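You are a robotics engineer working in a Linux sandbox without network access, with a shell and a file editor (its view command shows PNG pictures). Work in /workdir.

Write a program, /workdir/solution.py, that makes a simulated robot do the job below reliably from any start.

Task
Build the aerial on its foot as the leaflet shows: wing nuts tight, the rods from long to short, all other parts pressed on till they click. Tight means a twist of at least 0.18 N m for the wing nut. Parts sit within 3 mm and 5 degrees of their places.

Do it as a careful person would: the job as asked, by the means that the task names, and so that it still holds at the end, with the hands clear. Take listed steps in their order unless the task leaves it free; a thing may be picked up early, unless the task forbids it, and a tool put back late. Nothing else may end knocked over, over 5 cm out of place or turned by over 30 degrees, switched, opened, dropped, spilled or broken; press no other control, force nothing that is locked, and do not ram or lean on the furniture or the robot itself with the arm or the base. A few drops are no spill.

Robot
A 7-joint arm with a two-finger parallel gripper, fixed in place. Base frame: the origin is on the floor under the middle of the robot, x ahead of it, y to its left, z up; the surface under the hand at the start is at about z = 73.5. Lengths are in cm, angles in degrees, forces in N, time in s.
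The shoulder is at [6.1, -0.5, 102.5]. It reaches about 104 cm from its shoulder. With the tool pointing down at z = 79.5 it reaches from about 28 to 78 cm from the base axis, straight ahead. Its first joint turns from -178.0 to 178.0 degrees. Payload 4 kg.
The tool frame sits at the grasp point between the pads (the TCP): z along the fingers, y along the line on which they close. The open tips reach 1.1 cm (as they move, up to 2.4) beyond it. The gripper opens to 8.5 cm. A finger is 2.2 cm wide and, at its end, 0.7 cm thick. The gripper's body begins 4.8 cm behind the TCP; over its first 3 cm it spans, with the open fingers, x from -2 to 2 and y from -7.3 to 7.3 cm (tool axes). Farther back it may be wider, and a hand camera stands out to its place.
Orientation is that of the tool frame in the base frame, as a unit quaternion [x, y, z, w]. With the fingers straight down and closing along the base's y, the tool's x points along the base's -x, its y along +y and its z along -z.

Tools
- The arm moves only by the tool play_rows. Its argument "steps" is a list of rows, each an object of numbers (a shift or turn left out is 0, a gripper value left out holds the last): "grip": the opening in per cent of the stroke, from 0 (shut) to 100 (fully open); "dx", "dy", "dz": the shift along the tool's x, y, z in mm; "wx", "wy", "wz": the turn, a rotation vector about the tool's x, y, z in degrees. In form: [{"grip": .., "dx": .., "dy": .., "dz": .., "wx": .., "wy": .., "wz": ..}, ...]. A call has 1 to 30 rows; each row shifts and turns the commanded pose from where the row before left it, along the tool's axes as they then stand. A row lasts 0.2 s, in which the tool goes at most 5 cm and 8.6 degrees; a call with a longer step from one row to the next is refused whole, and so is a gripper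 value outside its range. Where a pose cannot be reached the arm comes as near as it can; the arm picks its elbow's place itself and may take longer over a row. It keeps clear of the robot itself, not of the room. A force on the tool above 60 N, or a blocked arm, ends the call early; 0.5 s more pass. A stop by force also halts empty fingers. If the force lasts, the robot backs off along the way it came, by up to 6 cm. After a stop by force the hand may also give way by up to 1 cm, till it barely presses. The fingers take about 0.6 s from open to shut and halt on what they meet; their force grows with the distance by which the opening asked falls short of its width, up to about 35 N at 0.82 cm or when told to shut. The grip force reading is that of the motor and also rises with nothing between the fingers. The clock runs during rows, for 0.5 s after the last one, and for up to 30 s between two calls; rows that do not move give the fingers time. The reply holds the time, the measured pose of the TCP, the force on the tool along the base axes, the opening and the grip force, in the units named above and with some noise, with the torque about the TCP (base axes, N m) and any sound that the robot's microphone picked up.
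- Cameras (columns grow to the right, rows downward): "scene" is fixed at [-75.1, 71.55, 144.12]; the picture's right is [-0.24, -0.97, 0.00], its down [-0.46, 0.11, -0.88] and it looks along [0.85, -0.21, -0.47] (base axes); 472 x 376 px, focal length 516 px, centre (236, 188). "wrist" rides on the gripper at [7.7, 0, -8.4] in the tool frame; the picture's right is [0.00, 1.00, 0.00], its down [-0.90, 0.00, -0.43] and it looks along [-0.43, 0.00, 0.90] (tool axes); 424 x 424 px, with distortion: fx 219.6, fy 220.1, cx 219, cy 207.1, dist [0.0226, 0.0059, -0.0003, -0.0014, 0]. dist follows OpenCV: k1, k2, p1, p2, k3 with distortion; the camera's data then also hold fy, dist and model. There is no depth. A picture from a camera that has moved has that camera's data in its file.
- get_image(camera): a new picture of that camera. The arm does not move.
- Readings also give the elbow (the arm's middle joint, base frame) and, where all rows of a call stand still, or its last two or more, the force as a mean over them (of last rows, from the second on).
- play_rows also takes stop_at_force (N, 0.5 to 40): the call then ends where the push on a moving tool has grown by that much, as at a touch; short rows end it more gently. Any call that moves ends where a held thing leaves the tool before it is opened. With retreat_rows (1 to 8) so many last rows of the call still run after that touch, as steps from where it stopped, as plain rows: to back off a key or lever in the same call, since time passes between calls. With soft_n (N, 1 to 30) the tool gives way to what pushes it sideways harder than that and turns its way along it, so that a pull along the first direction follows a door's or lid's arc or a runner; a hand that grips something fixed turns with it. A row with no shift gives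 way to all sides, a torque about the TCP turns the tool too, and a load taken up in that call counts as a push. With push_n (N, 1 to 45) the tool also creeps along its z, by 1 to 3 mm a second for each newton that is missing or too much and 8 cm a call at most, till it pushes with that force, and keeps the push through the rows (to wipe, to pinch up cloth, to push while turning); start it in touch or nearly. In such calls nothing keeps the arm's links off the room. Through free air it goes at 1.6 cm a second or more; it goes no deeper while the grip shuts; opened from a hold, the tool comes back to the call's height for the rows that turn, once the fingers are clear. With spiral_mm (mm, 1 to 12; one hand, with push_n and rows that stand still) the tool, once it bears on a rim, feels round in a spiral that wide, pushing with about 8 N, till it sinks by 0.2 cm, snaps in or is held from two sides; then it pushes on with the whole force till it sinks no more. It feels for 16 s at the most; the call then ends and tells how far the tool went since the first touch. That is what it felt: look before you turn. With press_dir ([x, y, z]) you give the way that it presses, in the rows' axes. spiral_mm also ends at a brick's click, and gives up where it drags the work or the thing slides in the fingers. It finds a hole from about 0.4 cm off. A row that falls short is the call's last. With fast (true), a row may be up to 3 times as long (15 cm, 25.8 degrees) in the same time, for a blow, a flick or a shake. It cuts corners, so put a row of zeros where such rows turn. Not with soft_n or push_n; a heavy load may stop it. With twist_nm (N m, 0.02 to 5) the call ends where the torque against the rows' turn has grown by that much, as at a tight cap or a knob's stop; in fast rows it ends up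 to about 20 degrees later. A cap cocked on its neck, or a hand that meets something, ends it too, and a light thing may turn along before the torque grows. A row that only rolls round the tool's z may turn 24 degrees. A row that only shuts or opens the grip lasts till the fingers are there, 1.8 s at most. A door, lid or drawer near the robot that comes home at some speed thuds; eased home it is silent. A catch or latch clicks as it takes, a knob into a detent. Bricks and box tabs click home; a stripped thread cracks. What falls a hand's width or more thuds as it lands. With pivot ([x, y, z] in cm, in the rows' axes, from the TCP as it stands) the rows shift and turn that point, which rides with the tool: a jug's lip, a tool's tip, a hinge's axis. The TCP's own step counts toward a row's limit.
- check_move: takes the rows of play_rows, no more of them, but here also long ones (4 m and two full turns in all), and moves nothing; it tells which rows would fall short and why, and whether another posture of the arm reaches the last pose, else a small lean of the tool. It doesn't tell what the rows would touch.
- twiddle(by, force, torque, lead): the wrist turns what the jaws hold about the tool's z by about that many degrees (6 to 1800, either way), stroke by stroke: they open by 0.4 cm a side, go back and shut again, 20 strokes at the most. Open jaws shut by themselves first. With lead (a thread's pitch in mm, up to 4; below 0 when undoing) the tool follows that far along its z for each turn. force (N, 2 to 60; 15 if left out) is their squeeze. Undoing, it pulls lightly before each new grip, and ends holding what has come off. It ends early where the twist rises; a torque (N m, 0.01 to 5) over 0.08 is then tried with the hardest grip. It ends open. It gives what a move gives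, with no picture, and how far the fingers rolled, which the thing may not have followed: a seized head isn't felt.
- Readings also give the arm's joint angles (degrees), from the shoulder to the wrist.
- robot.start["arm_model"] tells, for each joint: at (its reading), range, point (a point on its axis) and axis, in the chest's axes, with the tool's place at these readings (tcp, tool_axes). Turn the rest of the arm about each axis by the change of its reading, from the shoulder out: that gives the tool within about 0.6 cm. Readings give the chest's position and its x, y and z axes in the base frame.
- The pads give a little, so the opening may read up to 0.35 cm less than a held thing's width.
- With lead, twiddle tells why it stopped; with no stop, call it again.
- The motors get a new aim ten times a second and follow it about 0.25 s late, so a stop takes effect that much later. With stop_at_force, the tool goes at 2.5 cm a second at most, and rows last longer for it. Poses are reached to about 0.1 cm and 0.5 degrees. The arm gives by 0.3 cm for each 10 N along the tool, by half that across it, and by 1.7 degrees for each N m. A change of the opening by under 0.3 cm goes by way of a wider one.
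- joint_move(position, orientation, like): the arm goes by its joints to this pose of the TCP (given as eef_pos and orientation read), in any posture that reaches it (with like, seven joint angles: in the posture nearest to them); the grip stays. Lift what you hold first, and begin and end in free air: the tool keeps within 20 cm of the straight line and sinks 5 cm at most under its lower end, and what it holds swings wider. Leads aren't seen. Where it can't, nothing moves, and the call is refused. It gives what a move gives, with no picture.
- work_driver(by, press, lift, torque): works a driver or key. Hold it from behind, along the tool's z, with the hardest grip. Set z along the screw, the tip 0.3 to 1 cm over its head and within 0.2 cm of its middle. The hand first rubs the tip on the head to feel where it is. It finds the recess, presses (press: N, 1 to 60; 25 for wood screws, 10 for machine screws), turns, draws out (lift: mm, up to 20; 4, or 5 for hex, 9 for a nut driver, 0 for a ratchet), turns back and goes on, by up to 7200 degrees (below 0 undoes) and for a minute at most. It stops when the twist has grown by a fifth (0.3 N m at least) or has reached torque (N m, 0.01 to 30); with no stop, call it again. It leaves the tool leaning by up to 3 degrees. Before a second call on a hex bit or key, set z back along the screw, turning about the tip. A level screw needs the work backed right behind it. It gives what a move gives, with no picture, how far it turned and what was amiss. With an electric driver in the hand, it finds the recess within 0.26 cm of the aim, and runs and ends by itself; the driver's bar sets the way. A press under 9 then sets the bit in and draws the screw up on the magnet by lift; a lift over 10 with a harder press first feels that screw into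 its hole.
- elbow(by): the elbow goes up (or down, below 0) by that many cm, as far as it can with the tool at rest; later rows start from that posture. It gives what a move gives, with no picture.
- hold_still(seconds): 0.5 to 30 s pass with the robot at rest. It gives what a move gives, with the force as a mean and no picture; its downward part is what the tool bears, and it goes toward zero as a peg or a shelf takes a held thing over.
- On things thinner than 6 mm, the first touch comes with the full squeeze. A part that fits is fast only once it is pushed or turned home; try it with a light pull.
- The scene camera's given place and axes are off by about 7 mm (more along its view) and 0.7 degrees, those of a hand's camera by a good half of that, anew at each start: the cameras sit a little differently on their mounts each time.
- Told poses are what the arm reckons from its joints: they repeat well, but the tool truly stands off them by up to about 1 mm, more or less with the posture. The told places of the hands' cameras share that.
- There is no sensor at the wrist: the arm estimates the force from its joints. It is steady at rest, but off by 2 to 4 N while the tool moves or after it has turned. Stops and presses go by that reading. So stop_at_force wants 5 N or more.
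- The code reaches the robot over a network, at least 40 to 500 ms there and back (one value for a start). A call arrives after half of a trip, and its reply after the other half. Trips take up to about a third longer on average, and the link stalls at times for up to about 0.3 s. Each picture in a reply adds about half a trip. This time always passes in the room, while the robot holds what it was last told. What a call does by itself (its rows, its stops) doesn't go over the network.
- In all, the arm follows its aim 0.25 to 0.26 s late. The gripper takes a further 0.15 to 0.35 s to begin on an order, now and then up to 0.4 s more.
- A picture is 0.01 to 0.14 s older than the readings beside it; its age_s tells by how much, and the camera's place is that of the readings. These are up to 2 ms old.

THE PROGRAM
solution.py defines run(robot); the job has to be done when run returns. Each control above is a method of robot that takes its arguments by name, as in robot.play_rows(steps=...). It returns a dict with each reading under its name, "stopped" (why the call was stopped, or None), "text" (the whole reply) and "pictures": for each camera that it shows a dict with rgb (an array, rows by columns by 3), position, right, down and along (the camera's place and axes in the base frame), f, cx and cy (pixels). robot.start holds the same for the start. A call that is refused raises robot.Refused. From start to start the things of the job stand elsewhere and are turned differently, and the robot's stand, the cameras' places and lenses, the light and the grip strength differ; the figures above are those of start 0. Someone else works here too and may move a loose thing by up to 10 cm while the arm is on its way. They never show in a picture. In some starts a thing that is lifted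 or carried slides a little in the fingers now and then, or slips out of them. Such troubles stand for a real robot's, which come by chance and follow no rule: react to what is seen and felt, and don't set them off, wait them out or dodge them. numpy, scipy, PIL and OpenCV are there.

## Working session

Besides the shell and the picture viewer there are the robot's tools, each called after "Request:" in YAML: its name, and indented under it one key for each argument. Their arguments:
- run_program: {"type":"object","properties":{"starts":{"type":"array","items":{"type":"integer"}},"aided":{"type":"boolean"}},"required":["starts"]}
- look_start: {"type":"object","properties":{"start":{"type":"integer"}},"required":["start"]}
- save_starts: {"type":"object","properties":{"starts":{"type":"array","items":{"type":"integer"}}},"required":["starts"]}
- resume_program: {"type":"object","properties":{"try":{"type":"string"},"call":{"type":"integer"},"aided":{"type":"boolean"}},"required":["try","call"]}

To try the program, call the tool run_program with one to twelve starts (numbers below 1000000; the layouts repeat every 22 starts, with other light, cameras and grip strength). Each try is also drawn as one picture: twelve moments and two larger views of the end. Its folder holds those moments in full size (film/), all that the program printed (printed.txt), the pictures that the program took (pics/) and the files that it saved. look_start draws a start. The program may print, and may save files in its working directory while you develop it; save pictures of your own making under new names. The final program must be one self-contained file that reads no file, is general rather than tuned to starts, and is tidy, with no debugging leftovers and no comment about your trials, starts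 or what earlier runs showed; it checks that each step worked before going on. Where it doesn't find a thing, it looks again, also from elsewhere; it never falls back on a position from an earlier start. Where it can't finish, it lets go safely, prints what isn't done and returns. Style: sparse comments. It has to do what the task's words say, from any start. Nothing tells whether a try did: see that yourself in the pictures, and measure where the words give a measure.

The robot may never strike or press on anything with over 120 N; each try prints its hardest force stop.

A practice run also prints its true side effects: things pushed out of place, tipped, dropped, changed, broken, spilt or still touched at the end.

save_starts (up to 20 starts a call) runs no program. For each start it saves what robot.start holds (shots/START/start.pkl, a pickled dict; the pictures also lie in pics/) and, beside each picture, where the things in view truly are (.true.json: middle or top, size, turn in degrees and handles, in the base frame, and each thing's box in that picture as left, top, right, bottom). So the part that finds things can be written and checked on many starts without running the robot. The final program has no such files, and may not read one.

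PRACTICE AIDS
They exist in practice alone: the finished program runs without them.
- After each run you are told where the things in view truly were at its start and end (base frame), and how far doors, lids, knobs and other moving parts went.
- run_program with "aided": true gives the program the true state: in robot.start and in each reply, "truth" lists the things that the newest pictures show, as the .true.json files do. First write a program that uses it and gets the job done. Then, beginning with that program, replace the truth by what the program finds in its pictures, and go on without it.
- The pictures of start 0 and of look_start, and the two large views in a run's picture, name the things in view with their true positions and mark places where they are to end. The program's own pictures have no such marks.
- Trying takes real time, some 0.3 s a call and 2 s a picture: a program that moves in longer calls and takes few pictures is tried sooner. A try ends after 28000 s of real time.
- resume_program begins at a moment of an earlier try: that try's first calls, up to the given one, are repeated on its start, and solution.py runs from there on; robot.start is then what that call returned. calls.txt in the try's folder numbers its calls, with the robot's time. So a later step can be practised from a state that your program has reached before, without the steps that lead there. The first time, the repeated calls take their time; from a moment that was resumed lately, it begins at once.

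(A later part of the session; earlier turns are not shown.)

```bash
cd /workdir && cat src/d_parts.py
```

```text
# ---------------------------------------------------------------- parts

class Kind:
    """How one sort of part looks, may lie, can be held and goes on.

    cues: blobs, each with the point of the part that it marks. rests: the part's directions
    that may point up. grips: middle, closing axis and width; the first is used to mount it,
    with the fingertips at height tips. tubes: middle and width of round places to hold it by.
    stroke: how far above its seat it can first touch. fallen: what shows of it on its side.
    """

    def __init__(self, name, shape, cues, rests, grips, tips, stroke, clicks=False, tubes=(), fallen=None):
        self.name, self.shape, self.cues, self.rests = name, shape, cues, rests
        self.grips = [(np.array(middle, float), axis, width) for middle, axis, width in grips]
        self.tips, self.stroke, self.clicks = tips, stroke, clicks
        self.tubes, self.fallen = tubes, fallen or shape
        self.ups = np.unique([up * (s, s, 1) for up in rests for s in SIDES], axis=0)

    def look(self, T):
        return self.shape if T[2, 2] > .7 else self.fallen


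def rod_kind(name, length, ends=8):
    tubes = [((0, y, ROD_AXIS), .7) for out in np.arange(3.4, length / 2 - .5, 1.9) for y in (-out, out)]
    return Kind(name, rod_shape(length, ends), [(BLACK, 1.4 * Z)], (Z, X, -Z), [(1.5 * Z, X, 1.8)],
                tips=1.05, stroke=.85, clicks=True, tubes=tubes)


saddle = Kind('saddle', SADDLE, [(BLUE, .5 * Z)], (Z, unit(.2 * Y - Z), -Z, X),
              [(.4 * Z, X, 3.6), (.4 * Z, Y, 7)], tips=.15, stroke=4.3)
boom = Kind('boom', BOOM, [(RED, (19.6, 0, 1))], (Z, Y, -Y),
            [((u, 0, .75), axis, 1.5) for u in (-1.8, -5.5, 3.5, -9, 7) for axis in (Y, Z)], tips=.3, stroke=2.)
plate = Kind('clamp plate', PLATE, [(HOLE, (0, 2.5, .9))], (Z, X),
             [(.45 * Z, X, 2.2), (.45 * Z, Y, 7), (.45 * Z, Z, .9)], tips=.18, stroke=2.)
nut = Kind('wing nut', NUT, [(HOLE, Z), (STEEL, Z), (GREY, Z)],
           unit(np.array([Z, -Z, (.24, .965, -.11), (-.24, .965, -.11), (0, .89, -.45)])),
           [(1.5 * Z, X, 2.95), (.7 * Z, Y, 1.35), (.85 * Z, Z, 1.7)], tips=.45, stroke=1.1, fallen=FALLEN_NUT)
dipole = Kind('dipole', DIPOLE, [(PALE, 1.8 * Z)], (Z, -Z, X), [(1.7 * Z, X, 3.6)], tips=1.05, stroke=.85,
              clicks=True, tubes=[((x, y, 1.22), .6) for x in (-1.4, 1.4) for y in (-8, -4.2, 4.2, 8)])
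balun = Kind('balun', BALUN, [(GREEN, Z)], (Z, X, Y, -Z),
             [(Z, X, 1.9), (Z, Y, 2.9), (Z, Z, 2)], tips=1.15, stroke=.9, clicks=True)
cover = Kind('cover', COVER, [(ORANGE, .75 * Z)], (Z, X, Y, -Z),
             [(.75 * Z, X, 3.6), (.75 * Z, Y, 4.6)], tips=.3, stroke=1.1, clicks=True)
reflector = rod_kind('reflector', 25)
long_rod = rod_kind('long rod', 18)
medium_rod = rod_kind('medium rod', 15.5)
short_rod = rod_kind('short rod', 13)
any_rod = rod_kind('rod', 11, ends=0)
RODS = reflector, long_rod, medium_rod, short_rod
FAMILIES = (saddle,), (cover,), (balun,), (boom,), RODS, (dipole,), (plate,), (nut,)

# The leaflet's steps: each part and its seat in the foot's frame, x towards the red cap.
LEAFLET = [(saddle, (0, 0, 6.6)), (boom, (0, 0, 7.4)), (plate, (0, 0, 8.9)),
           (nut, (0, -2.5, 9.8)), (nut, (0, 2.5, 9.8)),
           (dipole, (-14.2, 0, 8.07)), (reflector, (-20, 0, 8.07)),
           (balun, (-14.2, 0, 9.67)), (cover, (-14.2, 0, 10.57)),
           (long_rod, (-8.8, 0, 8.07)), (long_rod, (-4.6, 0, 8.07)),
           (medium_rod, (4.6, 0, 8.07)), (medium_rod, (9, 0, 8.07)),
           (short_rod, (13.4, 0, 8.07)), (short_rod, (17.8, 0, 8.07))]


def family_of(kind):
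    return next(family for family in FAMILIES if kind in family)


def typical(family):
    return any_rod if family is RODS else family[0]


def centred(shape, T, shots, slack, blockers=()):
    """The best of several fits along a rod, going by the edges that cross it."""
    fits = [Fit(shape, T @ pose(y * Y), shots, slack, blockers, (3, 2, 2)) for y in (0, -.35, .35, -.7, .7)]
    return max(fits, key=lambda fit: fit.crosswise)


def rod_by_length(kinds, T, shots, slack, blockers=()):
    """The kind of rod that goes on just as far as the tube's edges do."""
    lines = Fit(ROD_GAUGE, T, shots, slack, blockers, (2, 2)).lines
    out, clear = np.hstack([(abs(o.points[:, 1]), o.weight) for o in lines])
    usual = clear[out < 6].sum() / max((out < 6).sum(), 1)
    return max(kinds, key=lambda kind: (clear - .55 * usual)[out < kind.shape.corners[:, 1].max()].sum())


class Part:
    def __init__(self, kind, T, score=1., flat=True):
        self.kind, self.pose, self.score, self.flat = kind, T, score, flat

    @property
    def boxes(self):
        return self.pose @ self.kind.shape.solids

    @property
    def middle(self):
        return apply(self.pose, self.kind.shape.middle)


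# ---------------------------------------------------------------- bench

TABLE_HEIGHT = 73.5
DOUBTFUL, LIKELY, SURE = .36, .48, .6
ALL_TILTS = [0 * Z, *28 * circle(6), *50 * circle(8)]
STAND = box((-25, -15, 0), (15, 15, 108))


def largest_patch(mask, points):
    mask = cv2.morphologyEx(mask.astype(np.uint8), cv2.MORPH_OPEN, np.ones((3, 3)))
    contours = cv2.findContours(mask, cv2.RETR_EXTERNAL, cv2.CHAIN_APPROX_SIMPLE)[0]
    contour = max(contours, key=cv2.contourArea, default=np.zeros((1, 1, 2), int))[:, 0]
    return points[contour[:, 1], contour[:, 0], :2].astype(np.float32)


class Bench:
    """What is known of the board, the leaflet, the aerial and the loose parts."""

    def __init__(self):
        self.level = TABLE_HEIGHT + BOARD_THICKNESS
        self.foot, self.board, self.surveys = None, None, 0
        self.leaflet, self.mounted, self.loose, self.carried, self.mistaken = [], [], [], [], []

    @property
    def todo(self):
        return [(kind, place) for kind, place in LEAFLET
                if not any(p.kind is kind and np.allclose(p.pose[:3, 3], place) for p in self.mounted)]

    @property
    def rods_left(self):
        return [kind for kind in RODS if kind in dict(self.todo)]

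    def landmarks(self):
        """Shapes, their poses on the foot and what hides them; the last shows best how the foot is turned."""
        parts = [p for p in self.mounted if p.kind in (saddle, boom)][-1:]
        return [(FOOT, np.eye(4), joined([p.boxes for p in self.mounted])),
                *[(p.kind.shape, p.pose, joined([q.boxes for q in self.mounted if q is not p])) for p in parts]]

    def spot_foot(self, shot):
        shape, base, hiding = self.landmarks()[-1]
        fits = []
        for seed in blobs(shot, DISC, self.level + 1):
            facing = bearing(seed) - 90 if self.foot is None else bearing(self.foot[:3, 0])
            rough = Fit(FOOT, slid(FOOT, pose(seed - Z, facing * Z), shot, 3.5)[1], [shot])
            if rough.score > .25:
                turns = [rough.pose @ turn(yaw * Z) for yaw in range(-90, 90, 3)]
                T = max((slid(shape, T @ base, shot, .4, [T @ hiding]) for T in turns), key=first)[1]
                fit = Fit(shape, T, [shot], FLAT, [T @ inv(base) @ hiding])
                fits.append((fit.score * min(rough.share / .7, 1), fit.pose @ inv(base)))
        score, T = max(fits, key=first, default=(0, None))
        log('foot', *[f[0] for f in fits]) #DEV
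        self.foot = T if score > LIKELY else self.foot
        return score > LIKELY

    def track_foot(self, shot):
        """Follows small shifts of the foot; tells whether it is still about where it was."""
        for shape, base, hiding in self.landmarks():
            blockers = [self.foot @ hiding]
            fit = Fit(shape, slid(shape, self.foot @ base, shot, .8, blockers)[1], [shot], FLAT, blockers)
            log('track', fit.score, fit.share, delta(inv(self.foot @ base) @ fit.pose)) #DEV
            if fit.share > .25 and fit.score < DOUBTFUL:
                return False
        if fit.share > .25:
            self.foot = fit.pose @ inv(base)
        return True

    def sits(self, part, shots):
        """Whether the shots agree with a part being in its place on the aerial."""
        T = self.foot @ part.pose
        fit = Fit(part.kind.shape, T, shots, FLAT, [self.aerial([p for p in self.mounted if p is not part])])
        log('sits', part.kind.name, fit.score, fit.share, delta(inv(T) @ fit.pose)) #DEV
        return fit.share < .3 or fit.score > DOUBTFUL - .08 and np.less(apart(T, fit.pose), (.3, 5)).all()

    def map_board(self, shot):
        """Finds the board's edges and the leaflet that stands behind it."""
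        blockers = [self.aerial()]
        guess = max((slid(BOARD, self.foot @ turn(a * Z), shot, 10, blockers) for a in range(-15, 16)), key=first)[1]
        fit = Fit(BOARD, guess, [shot], FLAT, blockers, (6, 4, 3, 2, 2))
        log('board', fit.score, fit.share, delta(inv(self.foot) @ fit.pose)) #DEV
        if fit.score < DOUBTFUL:
            raise Trouble("the board's edges are not seen")
        frame, half = fit.pose, BOARD.corners.max(0)[:2]
        self.board = frame @ BOARD.solids[0]

        points, tone = shot.from_above(self.level, 62, .3)
        tone, flat = blur(tone, .7), apply(inv(frame), points)
        seen = shot.sees(points.reshape(-1, 3)).reshape(tone.shape[:2])
        paper = seen & (tone[..., 0] > -.2) & (tone[..., 1] > .04) & (abs(flat[..., 1] - half[1] - 11) < 10)
        rim = cv2.approxPolyDP(cv2.convexHull(largest_patch(paper & (abs(flat[..., 0]) < half[0]), flat)), 1, True)
        edges = [(a, b) for a, b in zip(rim[:, 0], np.roll(rim[:, 0], -1, 0)) if abs(b[0] - a[0]) > 25]
        whole_side = half * (-1, 1) + (0, 3), half + (0, 3)
        a, b = min(edges, key=lambda e: e[0][1] + e[1][1], default=whole_side)
        foot = frame @ pose((*(a + b) / 2, 0), wrap(bearing(b - a), 180) * Z)
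        reach = norm(b - a) / 2 + 1
        self.leaflet = [[foot @ turn(-28 * X) @ box((-reach, 0, -1), (reach, 15, 30))]]

    def inside(self, points):
        """How far points lie inside the board's edges, along its length and its width."""
        return (1 - abs(apply(inv(self.board), points)[..., :2])) * norm(self.board[:3, :2], axis=0)

    def levels(self, point):
        inside = self.inside(point).min()
        on_foot = norm((point - self.foot[:3, 3])[:2]) < 7.5
        options = (0, inside > -2), (-BOARD_THICKNESS, inside < 2), (DISC_HEIGHT, on_foot)
        return [self.level + z for z, possible in options if possible]

    def ground(self):
        table = self.board @ box((-2, -1.1, -5), (2, 4, -1))
        return np.array([self.board, table])

    def aerial(self, mounted=None):
        parts = self.mounted if mounted is None else mounted
        return self.foot @ joined([FOOT.solids, *[p.boxes for p in parts]])

    def fixtures(self, mounted=None):
        return joined([[STAND], *self.leaflet, *([] if self.foot is None else [self.aerial(mounted)])])

    def clutter(self, but=None):
        return joined([p.boxes for p in self.loose if p is not but])

    def wanted(self, kinds):
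        """How many parts of these kinds are still to be mounted and not on record."""
        needed = sum(kind in kinds for kind, _ in self.todo)
        return needed - sum(p.kind in kinds for p in self.loose + self.carried)

    def search(self, shots, other_shots=(), least=LIKELY):
        """Puts the missing parts that the shots show on record."""
        for family in FAMILIES:
            self.search_for(family, shots, other_shots, least)

    def search_for(self, family, shots, other_shots, least, thorough=False):
        if self.wanted(family) > 0:
            found = self.spot(family, self.wanted(family), shots, other_shots, thorough)
            log('search', *found) if found else 0 #DEV
            self.loose += [p for p in found if p.score > least]

    def review(self, shot, near):
        """Strikes parts near a point from the record where the shot shows them gone."""
        for part in list(self.loose):
            if 0 < norm(part.middle - near) < 17:
                blockers = [self.fixtures(), self.clutter(part)]
                fit = Fit(part.kind.look(part.pose), part.pose, [shot], FLAT, blockers, (4, 2))
                if fit.share > .7 and fit.score < DOUBTFUL - .08:
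                    log('gone', part, fit.score) #DEV
                    self.loose.remove(part)

    def doubt(self, part):
        self.loose.remove(part)
        self.mistaken.append(part)

    def confirm(self, part, shots):
        """Measures a part afresh; strikes it from the record if it is not there."""
        family, blockers = family_of(part.kind), [self.fixtures(), self.clutter(part)]
        guesses = [slid(typical(family).look(part.pose), part.pose, shots[0], .7, blockers)[1]]
        anchor = part.kind.shape.middle
        if part.kind is boom:
            guesses += [guesses[0] @ pose(anchor, roll * X) @ pose(-anchor) for roll in (-90, 90)]
            guesses = [T for T in guesses if T[2, 2] > -.5]
        else:
            seed = apply(guesses[0], anchor)
            guesses += self.guesses(typical(family), seed, anchor, shots[0], blockers, self.leans(part.kind, seed))
        found = self.identify(family, [part.pose, *guesses], shots, blockers)
        log('confirm', part, found) #DEV
        if found.score < DOUBTFUL:
            self.doubt(part)
            return False
        vars(part).update(vars(found))
        return True

    def on_bench(self, point):
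        return (self.inside(point) > (-25, -14)).all() and apply(inv(self.board), point)[1] > -.99

    def seeds(self, kind, shots):
        """Blobs on the bench that hint at a kind: each one's place, its anchor, its shot and the tilts to try."""
        seeds = [(norm((seed - shot.place[:3, 3])[:2]) + 100 * (cue is GREY), seed, anchor, shot)
                 for shot in shots for cue, anchor in kind.cues for seed in blobs(shot, cue, self.level + 1)]
        return [(seed, anchor, shot, self.leans(kind, seed)) for _, seed, anchor, shot in sorted(seeds, key=first)]

    def odd_seeds(self, kind, shots):
        """The same for blobs at any height on which several shots agree: a part may hang on the aerial."""
        seeds, known = [], joined([self.fixtures(), self.clutter()])
        for cue, anchor in kind.cues:
            rays = [(shot, seed) for shot in shots for seed in blobs(shot, cue, self.level + 6)]
            eyes, ends = np.reshape([(shot.place[:3, 3], seed) for shot, seed in rays], (-1, 2, 3)).swapaxes(0, 1)
            for shot, seed in rays:
                line = np.array([shot.at_height(seed, self.level + height) for height in np.arange(0, 14, .4)])
                votes = np.exp(-2 * (np.cross(line[:, None] - eyes, unit(ends - eyes)) ** 2).sum(2)).sum(1)
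                seed = line[votes.argmax()]
                if votes.max() > 1.3 and self.on_bench(seed) and gap(cube(seed, .2), bulky(known), .1) > 0:
                    seeds.append((norm(seed - shot.place[:3, 3]) / 15 - votes.max(), seed, anchor, shot))
        return [(*seed[1:], ALL_TILTS) for seed in sorted(seeds, key=first)[:14]]

    def spot(self, family, count, shots, other_shots, thorough=False):
        found, tried, kind = [], np.zeros((0, 3)), typical(family)
        for seed, anchor, shot, tilts in (self.odd_seeds(kind, shots) if thorough else []) + self.seeds(kind, shots):
            sure = [p.boxes for p in found if p.score > SURE]
            blockers = [self.fixtures(), self.clutter(), *sure]
            if len(sure) >= count:
                break
            if (norm(tried - seed, axis=1) < .6).sum() > 1 or not self.on_bench(seed):
                continue
            if shot.sees(shot.at_height(seed, seed[2] - (tilts is not ALL_TILTS)) + .35 * circle(4), blockers).all():
                tried = np.vstack([tried, seed])
                others = [s for s in (*shots, *other_shots) if s is not shot and s.sees(seed[None], blockers)[0]]
                views = [shot] + sorted(others, key=lambda s: norm(s.place[:3, 3] - seed))[:2]
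                guesses = self.guesses(kind, seed, anchor, shot, blockers, tilts)
                part = self.identify(family, guesses, views, blockers)
                errors = sum(p.kind in family and norm(p.middle - part.middle) < 1.5 for p in self.mistaken)
                part.score = DOUBTFUL + (part.score - DOUBTFUL) * .4 ** errors
                found.append(part)
        kept = []
        for part in sorted(found, key=lambda p: -p.score):
            rivals = [p.boxes for p in self.loose if p.kind in family or p.score > part.score - .15]
            rivals = joined([*rivals, *[p.boxes for p in kept]])
            if part.score > DOUBTFUL and gap(part.boxes, rivals) > -.25 and gap(part.boxes, bulky(self.aerial())) > -.6:
                kept.append(part)
        self.spare = kept[count:] #DEV
        return kept[:count]

    def leans(self, kind, seed):
        """Tilts worth trying, as rotation vectors: a short part may lean on the board's edge or on the disc."""
        inside, from_foot = self.inside(seed), (seed - self.foot[:3, 3]) * (1, 1, 0)
        k = inside.argmin()
        edges = (inside[k], self.board[:3, k] * apply(inv(self.board), seed)[k]), (norm(from_foot) - 7.5, from_foot)
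        return [0 * Z] + [lean * np.cross(Z, unit(outward)) for distance, outward in edges for lean in (17, 34)
                          if abs(distance) < 2.5 and kind in (saddle, balun, cover)]

    def guesses(self, kind, seed, anchor, shot, blockers, tilts):
        """Rough poses of a part whose anchor shows at the seed, for each way it may lie."""
        span, best = norm(kind.shape.corners - anchor, axis=1).max(), []
        for up, lean in itertools.product(kind.rests, tilts):
            half_turn = abs(up[2]) == 1 and not np.any(anchor[:2])
            tried = []
            for yaw in np.arange(0, 180 if half_turn else 360, np.clip(30 / span, 2, 12)):
                T = turn(lean) @ turn(yaw * Z) @ upended(up)
                height = apply(T, anchor)[2] - apply(T, kind.shape.corners)[:, 2].min()
                place = seed if seed[2] > self.level + 4 else shot.at_height(seed, np.mean(self.levels(seed)) + height)
                tried.append(slid(kind.look(T), moved_to(T, place - apply(T, anchor)), shot, .6, blockers))
            best.append(max(tried, key=first))
        matches = sorted(map(first, best))[-7:]
        least = max(.7 * matches[-1], matches[0])
        return [T for i, (match, T) in enumerate(best) if match >= max(.22, least if i else .4 * matches[-1])]

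    def could_lie(self, shape, T):
        """Whether a part in this pose has ground under its middle and is not sunk into it."""
        ground, under = joined([self.ground(), self.aerial([])]), apply(T, shape.middle)
        under[2] = apply(T, shape.corners)[:, 2].min()
        return gap(cube(under, .3), ground) < .1 and gap(T @ shape.solids, ground) > -.3

    def could_lean(self, boxes, blockers):
        """Whether a part in this pose has the board's edge or another thing to lean on."""
        inside = self.inside(corners(boxes)).min(1)
        propped = inside.min() < .5 and inside.max() > -.5 or gap(boxes, joined(blockers)) < .4
        things = joined([self.ground(), *blockers])
        return propped and gap(boxes, things) < .6 and gap(boxes, bulky(things)) > -.35

    def settle(self, kind, guess, shots, blockers):
        """The best fit near a guess, resting on level ground unless it clearly leans, and how odd it is."""
        shape = kind.look(guess)
        free = Fit(shape, ranged(shape, guess, shots, blockers), shots, FREE, blockers, (6, 4, 3, 3, 2, 2))
        starts = [T for T in (free.pose, guess) if max(kind.ups @ T[2, :3]) > np.cos(np.radians(12))]
        fits = [(free, .04 if self.could_lean(free.pose @ shape.solids, blockers) else .3)]
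        for T in starts[:1]:
            middle = apply(T, shape.middle)
            level = T @ turn(swing(max(kind.ups, key=T[2, :3].dot), T[2, :3]))
            level = pose(middle - apply(level, shape.middle)) @ level
            for z in self.levels(middle):
                lying = lifted(shape, level, shots[0], z - apply(level, shape.corners)[:, 2].min())
                flat = Fit(shape, lying, shots, FLAT, blockers, (3, 2, 2))
                fits.append((flat, 0 if self.could_lie(shape, flat.pose) else .15))
        fit, oddness = max(fits, key=lambda f: f[0].score - f[1])
        return fit, oddness + .03 * (fit.pose[2, 2] < .7)

    def identify(self, family, guesses, shots, blockers):
        """The part of a family that explains the shots best, with a score from 0 to 1."""
        if not guesses:
            return Part(family[0], np.eye(4), 0)
        settled = [self.settle(typical(family), T, shots, blockers) for T in guesses]
        rough, oddness = max(settled, key=lambda s: s[0].rank - s[1])
        merit, slack = rough.score - oddness, rough.slack
        kind, T = family[0], rough.pose
        if family is RODS and merit > DOUBTFUL:
            T = centred(any_rod.shape, T, shots, slack, blockers).pose
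            kind = rod_by_length(self.rods_left, T, shots, slack, blockers)
        fit = Fit(kind.look(T), T, shots, slack, blockers, (2, 2))
        part = Part(kind, fit.pose, merit * min(fit.share / .7, 1), slack is FLAT)
        part.fit = fit #DEV
        return part
```

```bash
cd /workdir && cat src/e_plan.py
```

```text
# ---------------------------------------------------------------- planning

SAFE_HEIGHT, STAND_OFF, LIFT = 14.5, 5., 2.5


class Grasp:
    """A way to hold a part: the tool's pose in the part's frame and the width between the pads.

    play: by how much that width may shrink as the part swings round between them.
    """

    def __init__(self, hold, width, cost=0., play=0.):
        self.hold, self.width, self.cost, self.play = hold, width, cost, play
        self.opening, self.for_mounting = None, False

    def holds(self, width):
        return max(self.width - self.play - .35, .2) < width < self.width + .35

    def hand(self, spare):
        """The pads when shut, then the whole hand when open by so much more, pads first."""
        return joined([hand_boxes(self.width - self.play)[:2], hand_boxes(self.width + spare)])


def mounting_grasps(kind):
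    middle, axis, width = kind.grips[0]
    return [Grasp(frame((*middle[:2], kind.tips + tip(width)), s * axis, -Z), width) for s in SIDES]


def awkwardness(slant):
    return slant / 50 + (slant / 45) ** 3


def leanings(axis, down):
    """Directions for the fingers, square to a closing axis, each with its cost."""
    straight = unit(down - axis * (axis @ down))
    ways = [apply(turn(pitch * axis), straight) for pitch in range(-70, 71, 10)]
    return [(z, awkwardness(angle(z, down))) for z in ways if z @ down > .3]


def slanting_grasps(part):
    """Grasps on the part's faces and round its tubes, from all sides that face up."""
    grips = [(*grip, (.6, .3, 0, -.3)) for grip in part.kind.grips]
    grips += [(np.array(middle), apply(turn(a * Y), X), width, (.6, .4, .22))
              for middle, width in part.kind.tubes for a in range(0, 180, 9)]
    for middle, axis, width, depths in grips:
        lever = norm(middle - part.kind.shape.middle)
        for (z, effort), depth, s in itertools.product(leanings(axis, -part.pose[2, :3]), depths, SIDES):
            hold = frame(middle + (depth - tip(width)) * z, s * axis, z)
            yield Grasp(hold, width, lever / 3 + effort + 3 * (.7 - depth))


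def low_grasps(part):
    """Grasps with the pads' lowest corners just above the ground, also askew to the part's faces."""
    kind, up = part.kind, part.pose[2, :3]
    rim, thinnest = kind.shape.corners, min(width for _, axis, width in kind.grips if abs(axis @ up) < .7 or kind.tubes)
    grips = [(middle, unit(axis - up * (axis @ up)), width, 3.2 + norm(middle - kind.shape.middle) / 3, 0)
             for middle, axis, width in kind.grips if abs(axis @ up) < .28]
    for axis in circle(24, up)[:12] if norm(np.ptp(rim, axis=0)) < 8.5 else ():
        middle, width = (rim.min(0) + rim.max(0)) / 2, round(np.ptp(rim @ axis), 1)
        grips.append((middle + ((rim @ axis).min() + width / 2 - middle @ axis) * axis, axis, width, 14, width - thinnest))
    for middle, axis, width, cost, play in grips:
        corner = middle + ((rim @ up).min() + .13 - middle @ up) * up
        for (z, effort), s, short in itertools.product(leanings(axis, -up), SIDES, (0, .8)):
            edge, ahead = unit(np.round([up - z * (z @ up), z - up * (z @ up)], 6))
            hold = frame(corner + 1.1 * edge - short * ahead - tip(width - play) * z, s * axis, z)
            yield Grasp(hold, width, cost + effort + 10 * short, play)


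def release(kind, grasp):
    """The best way to let go of a part held so: its cost and the part's pose over level ground."""
    hand, back, options = corners(grasp.hold @ grasp.hand(.8)), -grasp.hold[:3, 2], []
    middle, rim = kind.shape.middle, kind.shape.middle - kind.shape.corners
    for up, slant in itertools.product(kind.ups[kind.ups @ back > -.1], (0, 13, 25)):
        top, beyond = (apply(turn(unit(np.cross(up, back)) * a), up) for a in (slant, slant + 12))
        height = max(*rim @ top, ((middle - hand) @ top).max() + .13)
        fall, falls_right = height - max(rim @ up), not slant or max(rim @ beyond) > max(rim @ top)
        if fall < 1 and height < 2.8 and falls_right:
            cost = angle(up, Z) / 10 + slant / 8 + 2 * fall + awkwardness(angle(top, back))
            options.append((cost, raised(upended(top), height - middle @ top)))
    return min(options, key=first, default=(np.inf, None))


def lowest(boxes):
    return (boxes[:, 2, 3] - abs(boxes[:, 2, :3]).sum(1)).min()


def backed(T, distance):
    return T @ pose(-distance * Z)


def swept(poses, boxes):
    return joined([T @ boxes for T in stepped(poses, 2.5)])


def finished_aerial(steps=len(LEAFLET)):
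    return [Part(kind, pose(seat)) for kind, seat in LEAFLET[:steps]]


class Planner:
    def __init__(self, arm, bench):
        self.arm, self.bench = arm, bench

    def above(self, T, load):
        """T backed off along the fingers till the load is at a height that is safe to travel at."""
        rise = max(self.bench.level + SAFE_HEIGHT - lowest(T @ load), 0)
        back = min(rise / -T[2, 2], 15)
        return self.arm.pulled_in(raised(backed(T, back), rise + back * T[2, 2]))

    def lookouts(self, T):
        """Poses above T and off to its sides, for other angles of view."""
        hand = hand_boxes(self.arm.width)
        above = self.above(T, hand)
        views = [self.arm.pulled_in(pose(8 * s * unit(T[:3, 1] * (1, 1, 0))) @ above) for s in SIDES]
        views.sort(key=lambda V: abs(norm(self.arm.wrist(V)) - 50))
        free = [V for V in views if gap(swept([V, above], hand), self.bench.fixtures()) > 1.5]
        return [V for V in free if self.arm.posture(V) is not None] + [above]

    def route(self, T, load):
        """Poses and joint angles that lead to T by joint moves, clear of everything."""
        arm, here, fixtures = self.arm, self.arm.pose, self.bench.fixtures()
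        middle = between(here, T, .5)[:3, 3] - arm.shoulder
        hub = arm.shoulder + 48 * unit(middle * (1, 1, 0)) + middle[2] * Z
        detours = [[], [moved_to(here, T[:3, 3])], [moved_to(T, here[:3, 3])], [moved_to(here, hub), moved_to(T, hub)]]
        for height, detour in itertools.product((0, 7, 14), detours):
            poses = [arm.pulled_in(raised(V, height)) for V in detour] + [T]
            postures = [arm.posture(V) for V in poses]
            if all(q is not None for q in postures):
                way = joined([arm.forward(q)[0] @ load for a, b in zip([arm.joints, *postures], postures)
                              for q in np.linspace(a, b, int(abs(b - a).max() / 4) + 3)[1:-1]])
                if gap(way, fixtures, 1.) > .6 and lowest(way) > self.bench.level + 6:
                    return list(zip(poses, postures))
        raise Trouble('the arm finds no free way')

    def opening(self, part, grasp, but, mounted=None, room=.6):
        """How wide the fingers can open to take or leave the part with this grasp; 0 if they cannot."""
        arm, bench, T = self.arm, self.bench, part.pose @ grasp.hold
        if not (arm.reaches(T) and arm.reaches(backed(T, STAND_OFF))):
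            return 0
        spares = [s for s in (2.4, 1.6, 1.1, .8)
                  if grasp.width + s < FULL_OPEN and gap(T @ grasp.hand(s), bench.ground(), .2) > .1]
        fixtures, clutter = bench.fixtures(mounted), bench.clutter(but)
        if not spares or gap(T @ grasp.hand(.8), joined([fixtures, clutter]), .3) < .15:
            return 0
        held = inv(T) @ part.boxes
        above = self.above(T, joined([held, grasp.hand(0)]))
        for boxes in (held, grasp.hand(0)):
            way_out = swept([backed(T, LIFT), above], boxes)
            for things, least in ((fixtures, room), (clutter, .1)):
                if gap(way_out, things, 2.) < min(least, gap(T @ boxes, things, 2.) - .15):
                    return 0
        for spare in spares:
            pads, body = (swept([above, backed(T, STAND_OFF), T], boxes) for boxes in np.split(grasp.hand(spare), [4]))
            if (gap(body, fixtures, 2.) > room and gap(pads, fixtures, .3) > .15
                    and gap(joined([pads, body]), clutter, .7) > spare / 4):
                reachable = all(arm.posture(V) is not None for V in (T, above))
                return grasp.width + spare if reachable else 0
        return 0

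    def direct(self, part, but, mounted=None, room=.6):
        """The grasp that lets the part go straight onto the aerial, if it can be had."""
        grasps = mounting_grasps(part.kind) if part.flat and part.pose[2, 2] > .999 else []
        for grasp in grasps:
            T = part.pose @ grasp.hold
            grasp.opening, grasp.for_mounting = self.opening(part, grasp, but, mounted, room), True
            # The camera is best on the far side, or for the boom on the side of its mounting holes.
            grasp.cost = -grasp.hold[0, 0] * 9 if part.kind is boom else -T[:3, 0] @ unit(self.arm.wrist(T))
        return min((g for g in grasps if g.opening), key=lambda g: g.cost - g.opening, default=None)

    def for_moving(self, part, tilt=180):
        """A grasp with which the part can be laid down in the open, as upright as may be and within this tilt."""
        kind, ground, options = part.kind, self.bench.ground(), []
        for grasp in itertools.chain(mounting_grasps(kind), slanting_grasps(part), low_grasps(part)):
            T = part.pose @ grasp.hold
            if T[2, 2] < -.3 and self.arm.reaches(T) and lowest(T @ grasp.hand(.8)) > lowest(ground[:1]):
                cost, lying = release(kind, grasp)
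                if lying is not None and angle(lying[2, :3], Z) <= tilt:
                    options.append((cost + grasp.cost - .3 * T[:3, 0] @ unit(self.arm.wrist(T)), grasp))
        for _, grasp in sorted(options, key=first):
            if gap(grasp.hold @ hand_boxes(grasp.width + .8), kind.shape.solids, .3) > .1:
                grasp.opening = self.opening(part, grasp, part)
                if grasp.opening:
                    return grasp
        return None

    def obstacle(self, part):
        """The loose part that keeps the fingers from this one, if any."""
        loose, self.bench.loose = self.bench.loose, []
        grasp = self.for_moving(part)
        self.bench.loose = loose
        if not grasp:
            return None
        T = part.pose @ grasp.hold
        way = swept([T, backed(T, STAND_OFF)], joined([grasp.hand(.8), inv(T) @ part.boxes]))
        return min((p for p in loose if p is not part), key=lambda p: gap(p.boxes, way), default=None)

    def handy(self, part, aerial, room):
        """Whether a part let go in this pose can be mounted from there, or else be turned further up."""
        tilt, place = angle(part.pose[2, :3], Z), part.pose[:3, 3] * (1, 1, 0) + self.bench.level * Z
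        if tilt > 45:
            return self.for_moving(part, tilt - 45)
        length = part.pose[:3, 0] if part.kind is boom else np.cross(part.pose[:3, 1], Z)
        return self.direct(Part(part.kind, pose(place, bearing(length) * Z)), None, aerial, room)

    def places(self, kind, grasp, aerial, room):
        """Poses on the board where a held part can be let go with so much room round it, the best first."""
        bench, here, lying = self.bench, self.arm.pose, release(kind, grasp)[1]
        things = joined([bench.fixtures(aerial), bench.clutter()])
        spots = apply(bench.board, [(u, v, 1) for u in np.linspace(-.92, .92, 33) for v in np.linspace(-.6, .8, 11)])
        spots = [s for s in spots if 34 < norm((s - self.arm.shoulder)[:2]) < 67]
        spots.sort(key=lambda s: .08 * norm(s - here[:3, 3]) - .4 * min(bench.inside(s).min(), 10)
                   - gap(box(s, s + (.1, .1, 12))[None], things, 7.))
        turns = sorted((turn(a * Z) @ lying for a in range(0, 360, 15)), key=lambda P: apart(P @ grasp.hold, here)[1])
        for spot, P in itertools.product(spots[:180], turns):
            part = Part(kind, pose(spot) @ P)
            if gap(part.boxes, things) > room and self.opening(part, grasp, None):
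                yield part

    def free_place(self, kind, grasp):
        """Where to lay a held part so that it can be taken again, if possible at any later step."""
        mounted = self.bench.mounted
        for aerial, room in ((mounted if kind is boom else finished_aerial(), 2.5), (mounted, 1.3), (mounted, .4)):
            for part in itertools.islice(self.places(kind, grasp, aerial, room), 150):
                if room < 1 or self.handy(part, aerial, room - .8):
                    return part.pose
        raise Trouble(f'there is no free place for the {kind.name}')
```

```bash
cd /workdir && cat src/f_job.py
```

```text
# ---------------------------------------------------------------- job

NEAREST_VIEW = 38
IN_HAND = np.array([.3, .1, .01, .05, .05, 1])
SLIPPED = np.array([1, .1, .5, .05, 15, 1])
SEATED = np.array([.3, .3, .02, .03, .03, 2])
BEHIND_FINGERS = box((-20, -5, -3), (-1, 5, 3))
MISSES = (0, 0), (0, 0), (.07, 0), (-.07, 0), (0, .06), (0, -.06), (.15, 0), (-.15, 0)
PARENTS = {saddle: None, boom: saddle, plate: None, nut: None, balun: dipole, cover: dipole}
THREAD, PITCH, SLOT, PAST_WINGS = .6, .1, 1.5, 3.6
# Grip forces that mean a tight nut when reached so many times; each newton is 0.022 to 0.03 N m.
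TIGHT = (15, 1), (12, 3), (9.5, 10)


def handiness(T):
    """Rates a tool pose on the foot: the camera belongs on the far side, or else wound back from there."""
    return T[:3, 0] @ (-1, 1, 0)


class Job:
    def __init__(self, robot):
        self.arm, self.bench = Arm(robot), Bench()
        self.plan = Planner(self.arm, self.bench)
        self.grasp, self.tight, self.unheard = None, [], 0

    def build(self):
        self.persist(self.get_bearings)
        self.persist(self.survey)
        for _ in range(3 * len(LEAFLET)):
            self.persist(self.next_step)
            if not self.bench.todo and not self.popped:
                return self.persist(self.withdraw)
        raise Trouble('parts keep coming off')

    def next_step(self):
        if self.popped:
            return self.press_back()
        nuts = [p for p in self.bench.mounted if p.kind is nut]
        slack = [p for p in nuts if p not in self.tight]
        if len(nuts) == 2 and slack:
            return self.tighten(slack[-1])
        kind, place = self.bench.todo[0]
        if kind is boom:
            self.make_room()
        for _ in range(6):
            self.take(self.find(kind), True)
            if self.grasp.for_mounting:
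                return self.mount(place)
            self.lay_down()
        raise Trouble(f'the {kind.name} does not come to lie upright')

    def persist(self, step, *arguments):
        for tries_left in range(7, -1, -1):
            try:
                self.recover()
                return step(*arguments)
            except Trouble as why:
                print(f'Trouble: {why}.')
                log('TROUBLE', why) #DEV
                if not tries_left:
                    raise

    def give_up(self):
        try:
            self.recover()
        except Trouble as why:
            print(f'The hand could not be freed: {why}.')

    def report(self):
        print(f"Not mounted: {', '.join(kind.name for kind, _ in self.bench.todo) or 'nothing'}.")
        print(f'Wing nuts tight: {len(self.tight)} of 2. Clicks missing: {self.popped + self.unheard}.')

    # ---- moving

    @property
    def load(self):
        return joined([hand_boxes(self.arm.width), *[p.boxes for p in self.bench.carried]])

    def rise(self):
        here = self.arm.aim
        above = self.plan.above(here, self.load)
        if above[2, 3] > here[2, 3] + 1:
            self.arm.go(backed(here, min(STAND_OFF, above[2, 3] - here[2, 3])), above)

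    def travel(self, T):
        self.rise()
        for V, joints in self.plan.route(T, self.load):
            self.arm.jump(V, joints)

    def view(self, eye, yaw=180, pitch=-15):
        """A shot from this camera position, with yaw counted from the direction away from the robot."""
        T = pointing_down(eye, bearing(eye - self.arm.shoulder) + yaw, pitch) @ pose(-self.arm.eye[:3, 3])
        self.travel(self.arm.pulled_in(T))
        return self.arm.shot()

    def tour(self, eyes):
        for eye in eyes:
            try:
                yield self.view(eye)
            except Trouble as why:
                print(f'One view is left out: {why}.')

    # ---- looking round

    def find_foot(self):
        arm, bench = self.arm, self.bench
        heading = bearing((arm.pose if bench.foot is None else bench.foot)[:3, 3] - arm.shoulder)
        under_shoulder = np.r_[arm.shoulder[:2], bench.level]
        eyes = [apply(pose(under_shoulder, (heading + aside) * Z), (50, 0, 44)) for aside in (0, -35, 35, -70, 70)]
        if not any(bench.spot_foot(shot) for shot in self.tour(eyes)):
            raise Trouble("the aerial's foot is not in sight")

    def get_bearings(self):
        """Finds the foot, calibrates the camera on it, feels for its height and maps the board."""
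        arm, bench, camera = self.arm, self.bench, self.arm.camera
        arm.grip(FULL_OPEN)
        self.find_foot()
        heading, shots = bearing(bench.foot[:3, 3] - arm.shoulder), []
        overview = self.view(apply(bench.foot, (0, -2, 51)), bearing(-bench.foot[:3, 1]) - heading)
        camera.white = np.median(sample(overview.rgb, overview.project(apply(bench.foot, 9 * circle(40)))[None])[0], 0)
        for yaw, aside in ((215, 7), (280, -6), (145, -7), (80, 6)):
            eye = apply(pose(bench.foot[:3, 3], (heading + yaw) * Z), (-7, aside, 26))
            shots.append(self.view(eye, yaw, 0))
        bench.foot = calibrated_foot(camera, bench.foot, shots)

        touch = pointing_down(apply(bench.foot, (5.2, 0, DISC_HEIGHT + tip(0))), bearing(-bench.foot[:3, 0]))
        self.travel(self.plan.above(touch, hand_boxes(0)))
        arm.grip(0)
        arm.go(raised(touch, 8))
        if not bench.track_foot(arm.shot()):
            raise Trouble('the foot has been moved')
        arm.feel(-7.2 * Z, .4)
        if not .4 < arm.feel(-1.8 * Z) < 1.6:
            raise Trouble('the foot is not felt where it is seen')
        log('touch', arm.pose[2, 3] - touch[2, 3], arm.reading['contact_force'], camera.seat) #DEV
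        bench.level += arm.pose[2, 3] - touch[2, 3]
        bench.foot[2, 3] = bench.level
        self.rise()
        bench.foot = calibrated_foot(camera, bench.foot, shots)
        bench.map_board(overview)
        log('bearings', Part(None, bench.foot), camera.seat, camera.white, 2 * norm(bench.board[:3, :2], axis=0)) #DEV

    def views(self, nearest_first=False):
        """Shots that cover the board, from other places each time."""
        arm, bench = self.arm, self.bench
        shift = .1 * np.sin(2 * bench.surveys)
        bench.surveys += 1
        spots = apply(bench.board, [(s * u + shift, s * .45 + shift, 1) for s in SIDES for u in (-.9, -.3, .3, .9)])
        arm.grip(FULL_OPEN)
        out = (spots - arm.shoulder) * (1, 1, 0)
        eyes = spots + np.maximum(NEAREST_VIEW - norm(out, axis=1), 0)[:, None] * unit(out) + 30 * Z
        return self.tour(sorted(eyes, key=lambda eye: nearest_first * norm(eye - arm.pose[:3, 3])))

    def survey(self):
        self.bench.search(list(self.views()), least=DOUBTFUL)
        log('survey', *self.bench.loose) #DEV

    def find(self, kind):
        """The handiest loose part of a kind; looks over the bench again if none is on record."""
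        bench = self.bench
        if kind not in [p.kind for p in bench.loose]:
            bench.loose = [p for p in bench.loose if bench.wanted([p.kind]) >= 0]
            shots = []
            for shot in self.views(True):
                bench.search([shot], shots)
                shots.append(shot)
                if kind in [p.kind for p in bench.loose]:
                    break
            else:
                bench.search_for(family_of(kind), shots, (), DOUBTFUL, thorough=True)
        parts = [p for p in bench.loose if p.kind is kind]
        if not parts:
            raise Trouble(f'no {kind.name} is in sight')
        return min(parts, key=lambda p: norm(p.middle - self.arm.shoulder))

    def glance(self, near):
        """A shot that also brings the record of the parts round a point up to date."""
        shot = self.arm.shot(self.bench.carried)
        self.bench.review(shot, near)
        self.bench.search([shot])
        return shot

    # ---- taking and laying down

    def choose_grasp(self, part, for_mounting):
        return for_mounting and self.plan.direct(part, part) or self.plan.for_moving(part)

    def approach(self, part, for_mounting):
        """Brings the open fingers just short of a part, measuring it on the way; returns the grasp."""
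        arm, bench, plan = self.arm, self.bench, self.plan
        kind, grasp = part.kind, self.choose_grasp(part, for_mounting)
        over = pointing_down(part.middle, bearing(arm.shoulder - part.middle), -20)
        shots = []
        for V in plan.lookouts(part.pose @ grasp.hold if grasp else over)[:1 if grasp and grasp.for_mounting else 2]:
            self.travel(V)
            shots.insert(0, self.glance(part.middle))
        for _ in range(5):
            before = part.pose
            if not bench.confirm(part, shots[:3]) or part.kind is not kind:
                bench.search(shots)
                raise Trouble(f'the {kind.name} is not where it was seen')
            if not grasp or np.greater(apart(before, part.pose), (.4, 4)).any():
                grasp = self.choose_grasp(part, for_mounting)
            if not grasp:
                return None
            T = part.pose @ grasp.hold
            near, above = backed(T, STAND_OFF), plan.above(T, grasp.hand(0))
            if np.less(apart(arm.pose, near), (1, 7)).all():
                return grasp
            self.rise()
            if np.greater(apart(arm.pose, above), (12, 25)).any():
                self.travel(above)
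            arm.grip(grasp.opening)
            arm.go(above, near)
            shots.insert(0, arm.shot())
        raise Trouble(f'the {kind.name} looks different each time')

    def take(self, part, for_mounting):
        """Lifts a part, or else the neighbour that hems it in."""
        arm, bench = self.arm, self.bench
        grasp = self.approach(part, for_mounting)
        if not grasp:
            hemmed, part = part, self.plan.obstacle(part)
            grasp = part and self.approach(part, False)
            if not grasp:
                bench.doubt(hemmed)
                raise Trouble(f'the fingers cannot get at the {hemmed.kind.name}')
        T = part.pose @ grasp.hold
        log('take', part, 'mount' if grasp.for_mounting else 'move', grasp.width, grasp.opening, angle(T[:3, 2], -Z), arm.joints) #DEV
        if abs(arm.width - grasp.opening) > .2:
            arm.grip(grasp.opening)
        arm.go(backed(T, 2.6))
        if arm.feel(2.6 * T[:3, 2], .4) > .2:
            bench.doubt(part)
            raise Trouble(f'the fingers met something beside the {part.kind.name}')
        off = (inv(arm.pose) @ T)[:3, 3] * (1, 0, 1)
        if not grasp.holds(arm.grip(0)):
            log('width', arm.width) #DEV
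            arm.grip(grasp.opening)
            bench.doubt(part)
            raise Trouble(f'the fingers missed the {part.kind.name}')
        bench.loose.remove(part)
        bench.carried, self.grasp = [Part(part.kind, pose(off) @ inv(grasp.hold))], grasp
        arm.go(backed(T, LIFT), self.plan.above(T, self.load))

    def lay_down(self):
        arm, bench, grasp = self.arm, self.bench, self.grasp
        kind = bench.carried[0].kind
        for _ in range(3):
            part = Part(kind, self.plan.free_place(kind, grasp))
            T = part.pose @ grasp.hold
            self.travel(self.plan.above(T, self.load))
            self.glance(part.middle)
            if gap(part.boxes, bench.clutter()) > 2:
                break
        arm.go(raised(T, LIFT))
        arm.feel(-LIFT * Z, .3)
        self.let_go()
        bench.loose.append(part)
        self.rise()
        log('laid', part) #DEV

    def let_go(self):
        self.arm.grip(self.arm.width + .9)
        self.bench.carried = []

    def recover(self):
        """Gets back to an empty hand at a safe height."""
        if self.bench.carried and self.arm.grip(0) < .2:
            self.bench.carried = []
        self.rise()
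        if self.bench.carried:
            self.lay_down()

    def make_room(self):
        """Moves away the parts that the aerial would hang over by the time they are needed."""
        kinds = [kind for kind, _ in LEAFLET]
        for _ in kinds:
            for part in self.bench.loose:
                aerial = finished_aerial(kinds.index(part.kind) + kinds.count(part.kind) - 1)
                under = gap(raised(part.boxes, 7), self.bench.aerial(aerial), 10.) < 9
                if under and part.kind is not boom and not self.plan.direct(part, part, aerial, 1.2):
                    self.take(part, False)
                    self.lay_down()
                    break
            else:
                return

    # ---- mounting

    def measure_held(self, shots):
        part, views = self.bench.carried[0], [s.in_tool_frame() for s in shots]
        kind, shape = part.kind, part.kind.shape
        if kind in RODS:
            part.pose = centred(any_rod.shape, part.pose, views[:1], IN_HAND).pose
            part.kind = rod_by_length(self.bench.rods_left, part.pose, views, SLIPPED, [[BEHIND_FINGERS]])
            if part.kind is not kind:
                raise Trouble(f'the rod in the hand is not the {kind.name}')
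        slipped = Fit(shape, part.pose, views[:1], SLIPPED, reaches=(12, 8, 5, 3, 2, 2))
        fit, newest = Fit(shape, part.pose, views, IN_HAND), Fit(shape, part.pose, views[:1], IN_HAND)
        fit = newest if newest.score > fit.score + .07 else fit
        log('held', fit.score, slipped.score, delta(fit.pose @ self.grasp.hold), delta(slipped.pose @ self.grasp.hold)) #DEV
        fit = slipped if slipped.score > fit.score + .15 else fit
        moved = fit.pose @ self.grasp.hold
        if fit.score < .3 or angle(moved[:3, 2], Z) > 4 or not -.15 < moved[2, 3] < .6:
            raise Trouble(f'the {kind.name} has slid in the fingers')
        part.pose = fit.pose

    def measure_seat(self, kind, seat, shots):
        """Where a part is to end, going by the thing that it is put onto, or the cover over that."""
        bench = self.bench
        marks = [p for p in bench.mounted if p.kind is PARENTS.get(kind, boom) or p.kind is kind is cover]
        parent = marks[-1] if marks else None
        shape, base = (parent.kind.shape, parent.pose) if parent else (FOOT, np.eye(4))
        blockers = [bench.foot @ p.boxes for p in bench.mounted if p is not parent]
        fit = Fit(shape, slid(shape, bench.foot @ base, shots[-1], .4, blockers)[1], shots, SEATED, blockers)
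        log('seat', fit.score, delta(inv(bench.foot @ seat) @ fit.pose @ inv(base) @ seat)) #DEV
        if fit.score < .35:
            raise Trouble(f'the seat of the {kind.name} is not seen')
        return fit.pose @ inv(base) @ seat

    def hover(self, T):
        """Goes above a tool pose given in the foot's frame, following the foot if it has been moved."""
        bench = self.bench
        for _ in range(3):
            self.travel(self.plan.above(bench.foot @ T, self.load))
            shot = self.arm.shot(bench.carried)
            if bench.track_foot(shot):
                return shot
            self.find_foot()
        raise Trouble('the foot does not stay put')

    def mount(self, place):
        arm, bench = self.arm, self.bench
        part = bench.carried[0]
        kind = part.kind
        seats = [pose(place, yaw * Z) for yaw in {boom: (0,), nut: (90, 270)}.get(kind, (0, 180))]
        seat = max(seats, key=lambda S: handiness(S @ self.grasp.hold))
        shots = [self.hover(seat @ self.grasp.hold)]
        gap_above = kind.stroke + .5
        T = bench.foot @ seat @ inv(part.pose)
        arm.go(raised(T, gap_above + 1.5))
        arm.feel(-1.5 * Z, .3)
        for miss in MISSES:
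            shots = [arm.shot(bench.carried), shots[-1]]
            self.measure_held(shots)
            T = self.measure_seat(kind, seat, shots) @ inv(part.pose)
            arm.go(raised(T, gap_above - .1) @ pose((*miss, 0)))
            if self.push_home(kind, T[2, 3]):
                break
            arm.go(raised(arm.aim, T[2, 3] + gap_above - arm.aim[2, 3]), step=.5)
        else:
            raise Trouble(f'the {kind.name} does not go on')
        if kind is nut:
            bench.carried = []
            self.run_down(np.r_[(T @ part.pose)[:2, 3], T[2, 3]])
        else:
            self.let_go()
            self.rise()
            if not bench.sits(Part(kind, seat), [arm.shot()]):
                raise Trouble(f'the {kind.name} is not in its place')
        bench.mounted.append(Part(kind, seat))
        log('MOUNTED', Part(kind, bench.foot @ seat)) #DEV

    def push_home(self, kind, height):
        """Lowers the held part till the tool is at this height; tells whether it went home."""
        arm = self.arm
        height += THREAD * (kind is nut)
        if arm.pose[2, 3] > height + 2 and (arm.feel(-.9 * Z) > .1 or arm.sink(height + .3, .3) > .1):
            log('rim', arm.pose[2, 3] - height, arm.reading['contact_force']) #DEV
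            return False
        if kind is cover:
            blocked = arm.sink(height + .45) > .15
            log('half', arm.pose[2, 3] - height, arm.reading['contact_force']) #DEV
            if self.popped:
                raise Trouble('a part has come loose under the cover')
            if blocked:
                return False
        snaps = arm.snaps
        arm.sink(height - .3)
        log('down', arm.pose[2, 3] - height, arm.reading['contact_force'], arm.snaps - snaps) #DEV
        if not kind.clicks:
            return abs(arm.pose[2, 3] - height) < .22
        for force in (6, 8.5):
            if arm.snaps == snaps and arm.pose[2, 3] < height + .35:
                arm.call('play_rows', steps=[{}] * 8, push_n=force)
                log('push', arm.pose[2, 3] - height, arm.reading['contact_force'], arm.snaps - snaps) #DEV
        return arm.snaps > snaps

    # ---- mounted parts

    def reach_for(self, part, opening, clearance=2.5):
        """Brings the fingers over a mounted part; returns the grasp and the tool's pose for it."""
        grasp = max(mounting_grasps(part.kind), key=lambda g: handiness(part.pose @ g.hold))
        shot = self.hover(part.pose @ grasp.hold)
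        T = self.measure_seat(part.kind, part.pose, [shot]) @ grasp.hold
        self.arm.grip(opening)
        self.arm.go(raised(T, clearance))
        return grasp, T

    def withdraw(self):
        """Takes the hand well clear of the aerial and returns shots of it from two sides."""
        self.arm.grip(FULL_OPEN)
        return [self.view(apply(self.bench.foot, (u, 2, 34))) for u in (9, -9)]

    @property
    def popped(self):
        """How many parts have come loose again, going by the sounds."""
        held = self.arm.snaps - self.arm.pops + self.unheard
        return max(sum(p.kind.clicks for p in self.bench.mounted) - held, 0)

    def press_back(self):
        """Strikes off what has fallen, then presses on one part after another till the loose one clicks."""
        bench, last = self.bench, self.bench.mounted[-1]
        shots = self.withdraw()
        if not bench.track_foot(shots[0]):
            self.find_foot()
        bench.mounted = [p for p in bench.mounted if not p.kind.clicks or bench.sits(p, shots)]
        lid = next((p for p in bench.mounted if p.kind is cover), None)
        for part in sorted(bench.mounted, key=lambda p: norm(p.middle - last.middle)):
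            if self.popped and part.kind.clicks and not (lid and part.kind is balun):
                self.press(part)
        if self.popped and lid:
            self.take_off(lid)
        else:
            self.unheard += self.popped

    def press(self, part):
        arm, kind = self.arm, part.kind
        width = kind.grips[0][2]
        top = kind.shape.corners[:, 2].max() + tip(width - 1.2) - kind.tips - tip(width)
        T = self.reach_for(part, width - 1.2, top + 1.5)[1]
        arm.sink(T[2, 3] + top - .3)
        log('pressed', kind.name, arm.pose[2, 3] - T[2, 3] - top, arm.reading['contact_force'], self.popped) #DEV
        self.rise()

    def take_off(self, part):
        arm, bench = self.arm, self.bench
        grasp, T = self.reach_for(part, part.kind.grips[0][2] + 1.6)
        if arm.sink(T[2, 3], .3) > .3 or not grasp.holds(arm.grip(0)):
            self.let_go()
            raise Trouble(f'the fingers missed the {part.kind.name}')
        bench.mounted.remove(part)
        bench.carried, self.grasp = [Part(part.kind, inv(grasp.hold))], grasp
        arm.go(raised(T, LIFT), step=.1)
        self.lay_down()

    # ---- wing nuts

    def wind_back(self, place, opening):
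        """Opens and takes the wrist back by a half turn if it is near its stop."""
        if self.arm.wound < -45:
            self.arm.grip(PAST_WINGS)
            self.arm.roll(-180, place)
            self.arm.grip(opening)

    def run_down(self, stud):
        """Starts a nut by its wing tips, then spins it nearly home with its wings loose between the pads."""
        arm, turned = self.arm, self.arm.wound
        free = 360 * THREAD / PITCH - 80

        def place():
            return stud + (THREAD - PITCH * turned / 360) * Z

        arm.grip(2.5)
        arm.roll(turned, place())
        arm.grip(PAST_WINGS)
        arm.roll(-90 if arm.wound < 30 else 90, place())
        arm.grip(SLOT)
        while turned < free - 30:
            self.wind_back(place(), SLOT)
            by = min(arm.wound + 90, free - turned)
            turned += by
            if arm.roll(by, place(), twist_nm=.7) or arm.squeeze > 5:
                log('snug', turned, arm.width, arm.reading['stopped']) #DEV
                break
        arm.grip(PAST_WINGS)

    def seize_hub(self, stud):
        """Turns the fingers till they close on a nut's hub, beside its wings."""
        for _ in range(7):
            if 1 < self.arm.grip(0) < 1.7:
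                return True
            self.arm.grip(PAST_WINGS)
            self.arm.roll(30, stud)
            self.wind_back(stud, PAST_WINGS)
        return False

    def tighten(self, part):
        """Turns a nut a little at a time. Its wings pry at the pads, so the grip force shows the torque."""
        arm, bench = self.arm, self.bench
        grasp, T = self.reach_for(part, PAST_WINGS)
        stud, forces = T[:3, 3], np.zeros(1)
        if arm.sink(stud[2], .3) > .3:
            raise Trouble('the fingers met something beside the wing nut')
        if self.seize_hub(stud):
            arm.grip(SLOT)
            for _ in range(130):
                self.wind_back(stud, SLOT)
                arm.roll(np.interp(forces[-1], (2, 3, 8), (20, 10, 8)), stud, step=7)
                forces = np.r_[forces, arm.squeeze * (SLOT < arm.width < 2.6)]
                if any((forces > least).sum() >= times for least, times in TIGHT):
                    log('TIGHT', len(forces), forces[-14:], arm.width) #DEV
                    self.tight.append(part)
                    arm.grip(PAST_WINGS)
                    return
        log('slack', forces[-14:], arm.width) #DEV
        bench.mounted.remove(part)
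        if 1 < arm.grip(0) < 1.7:
            self.grasp = Grasp(grasp.hold @ turn(90 * Z), nut.grips[1][2])
            bench.carried = [Part(nut, inv(self.grasp.hold))]
        else:
            arm.grip(PAST_WINGS)
        raise Trouble('the wing nut has not taken its thread')


def run(robot):
    job = Job(robot)
    try:
        job.build()
    except Trouble:
        job.give_up()
    job.report()
```

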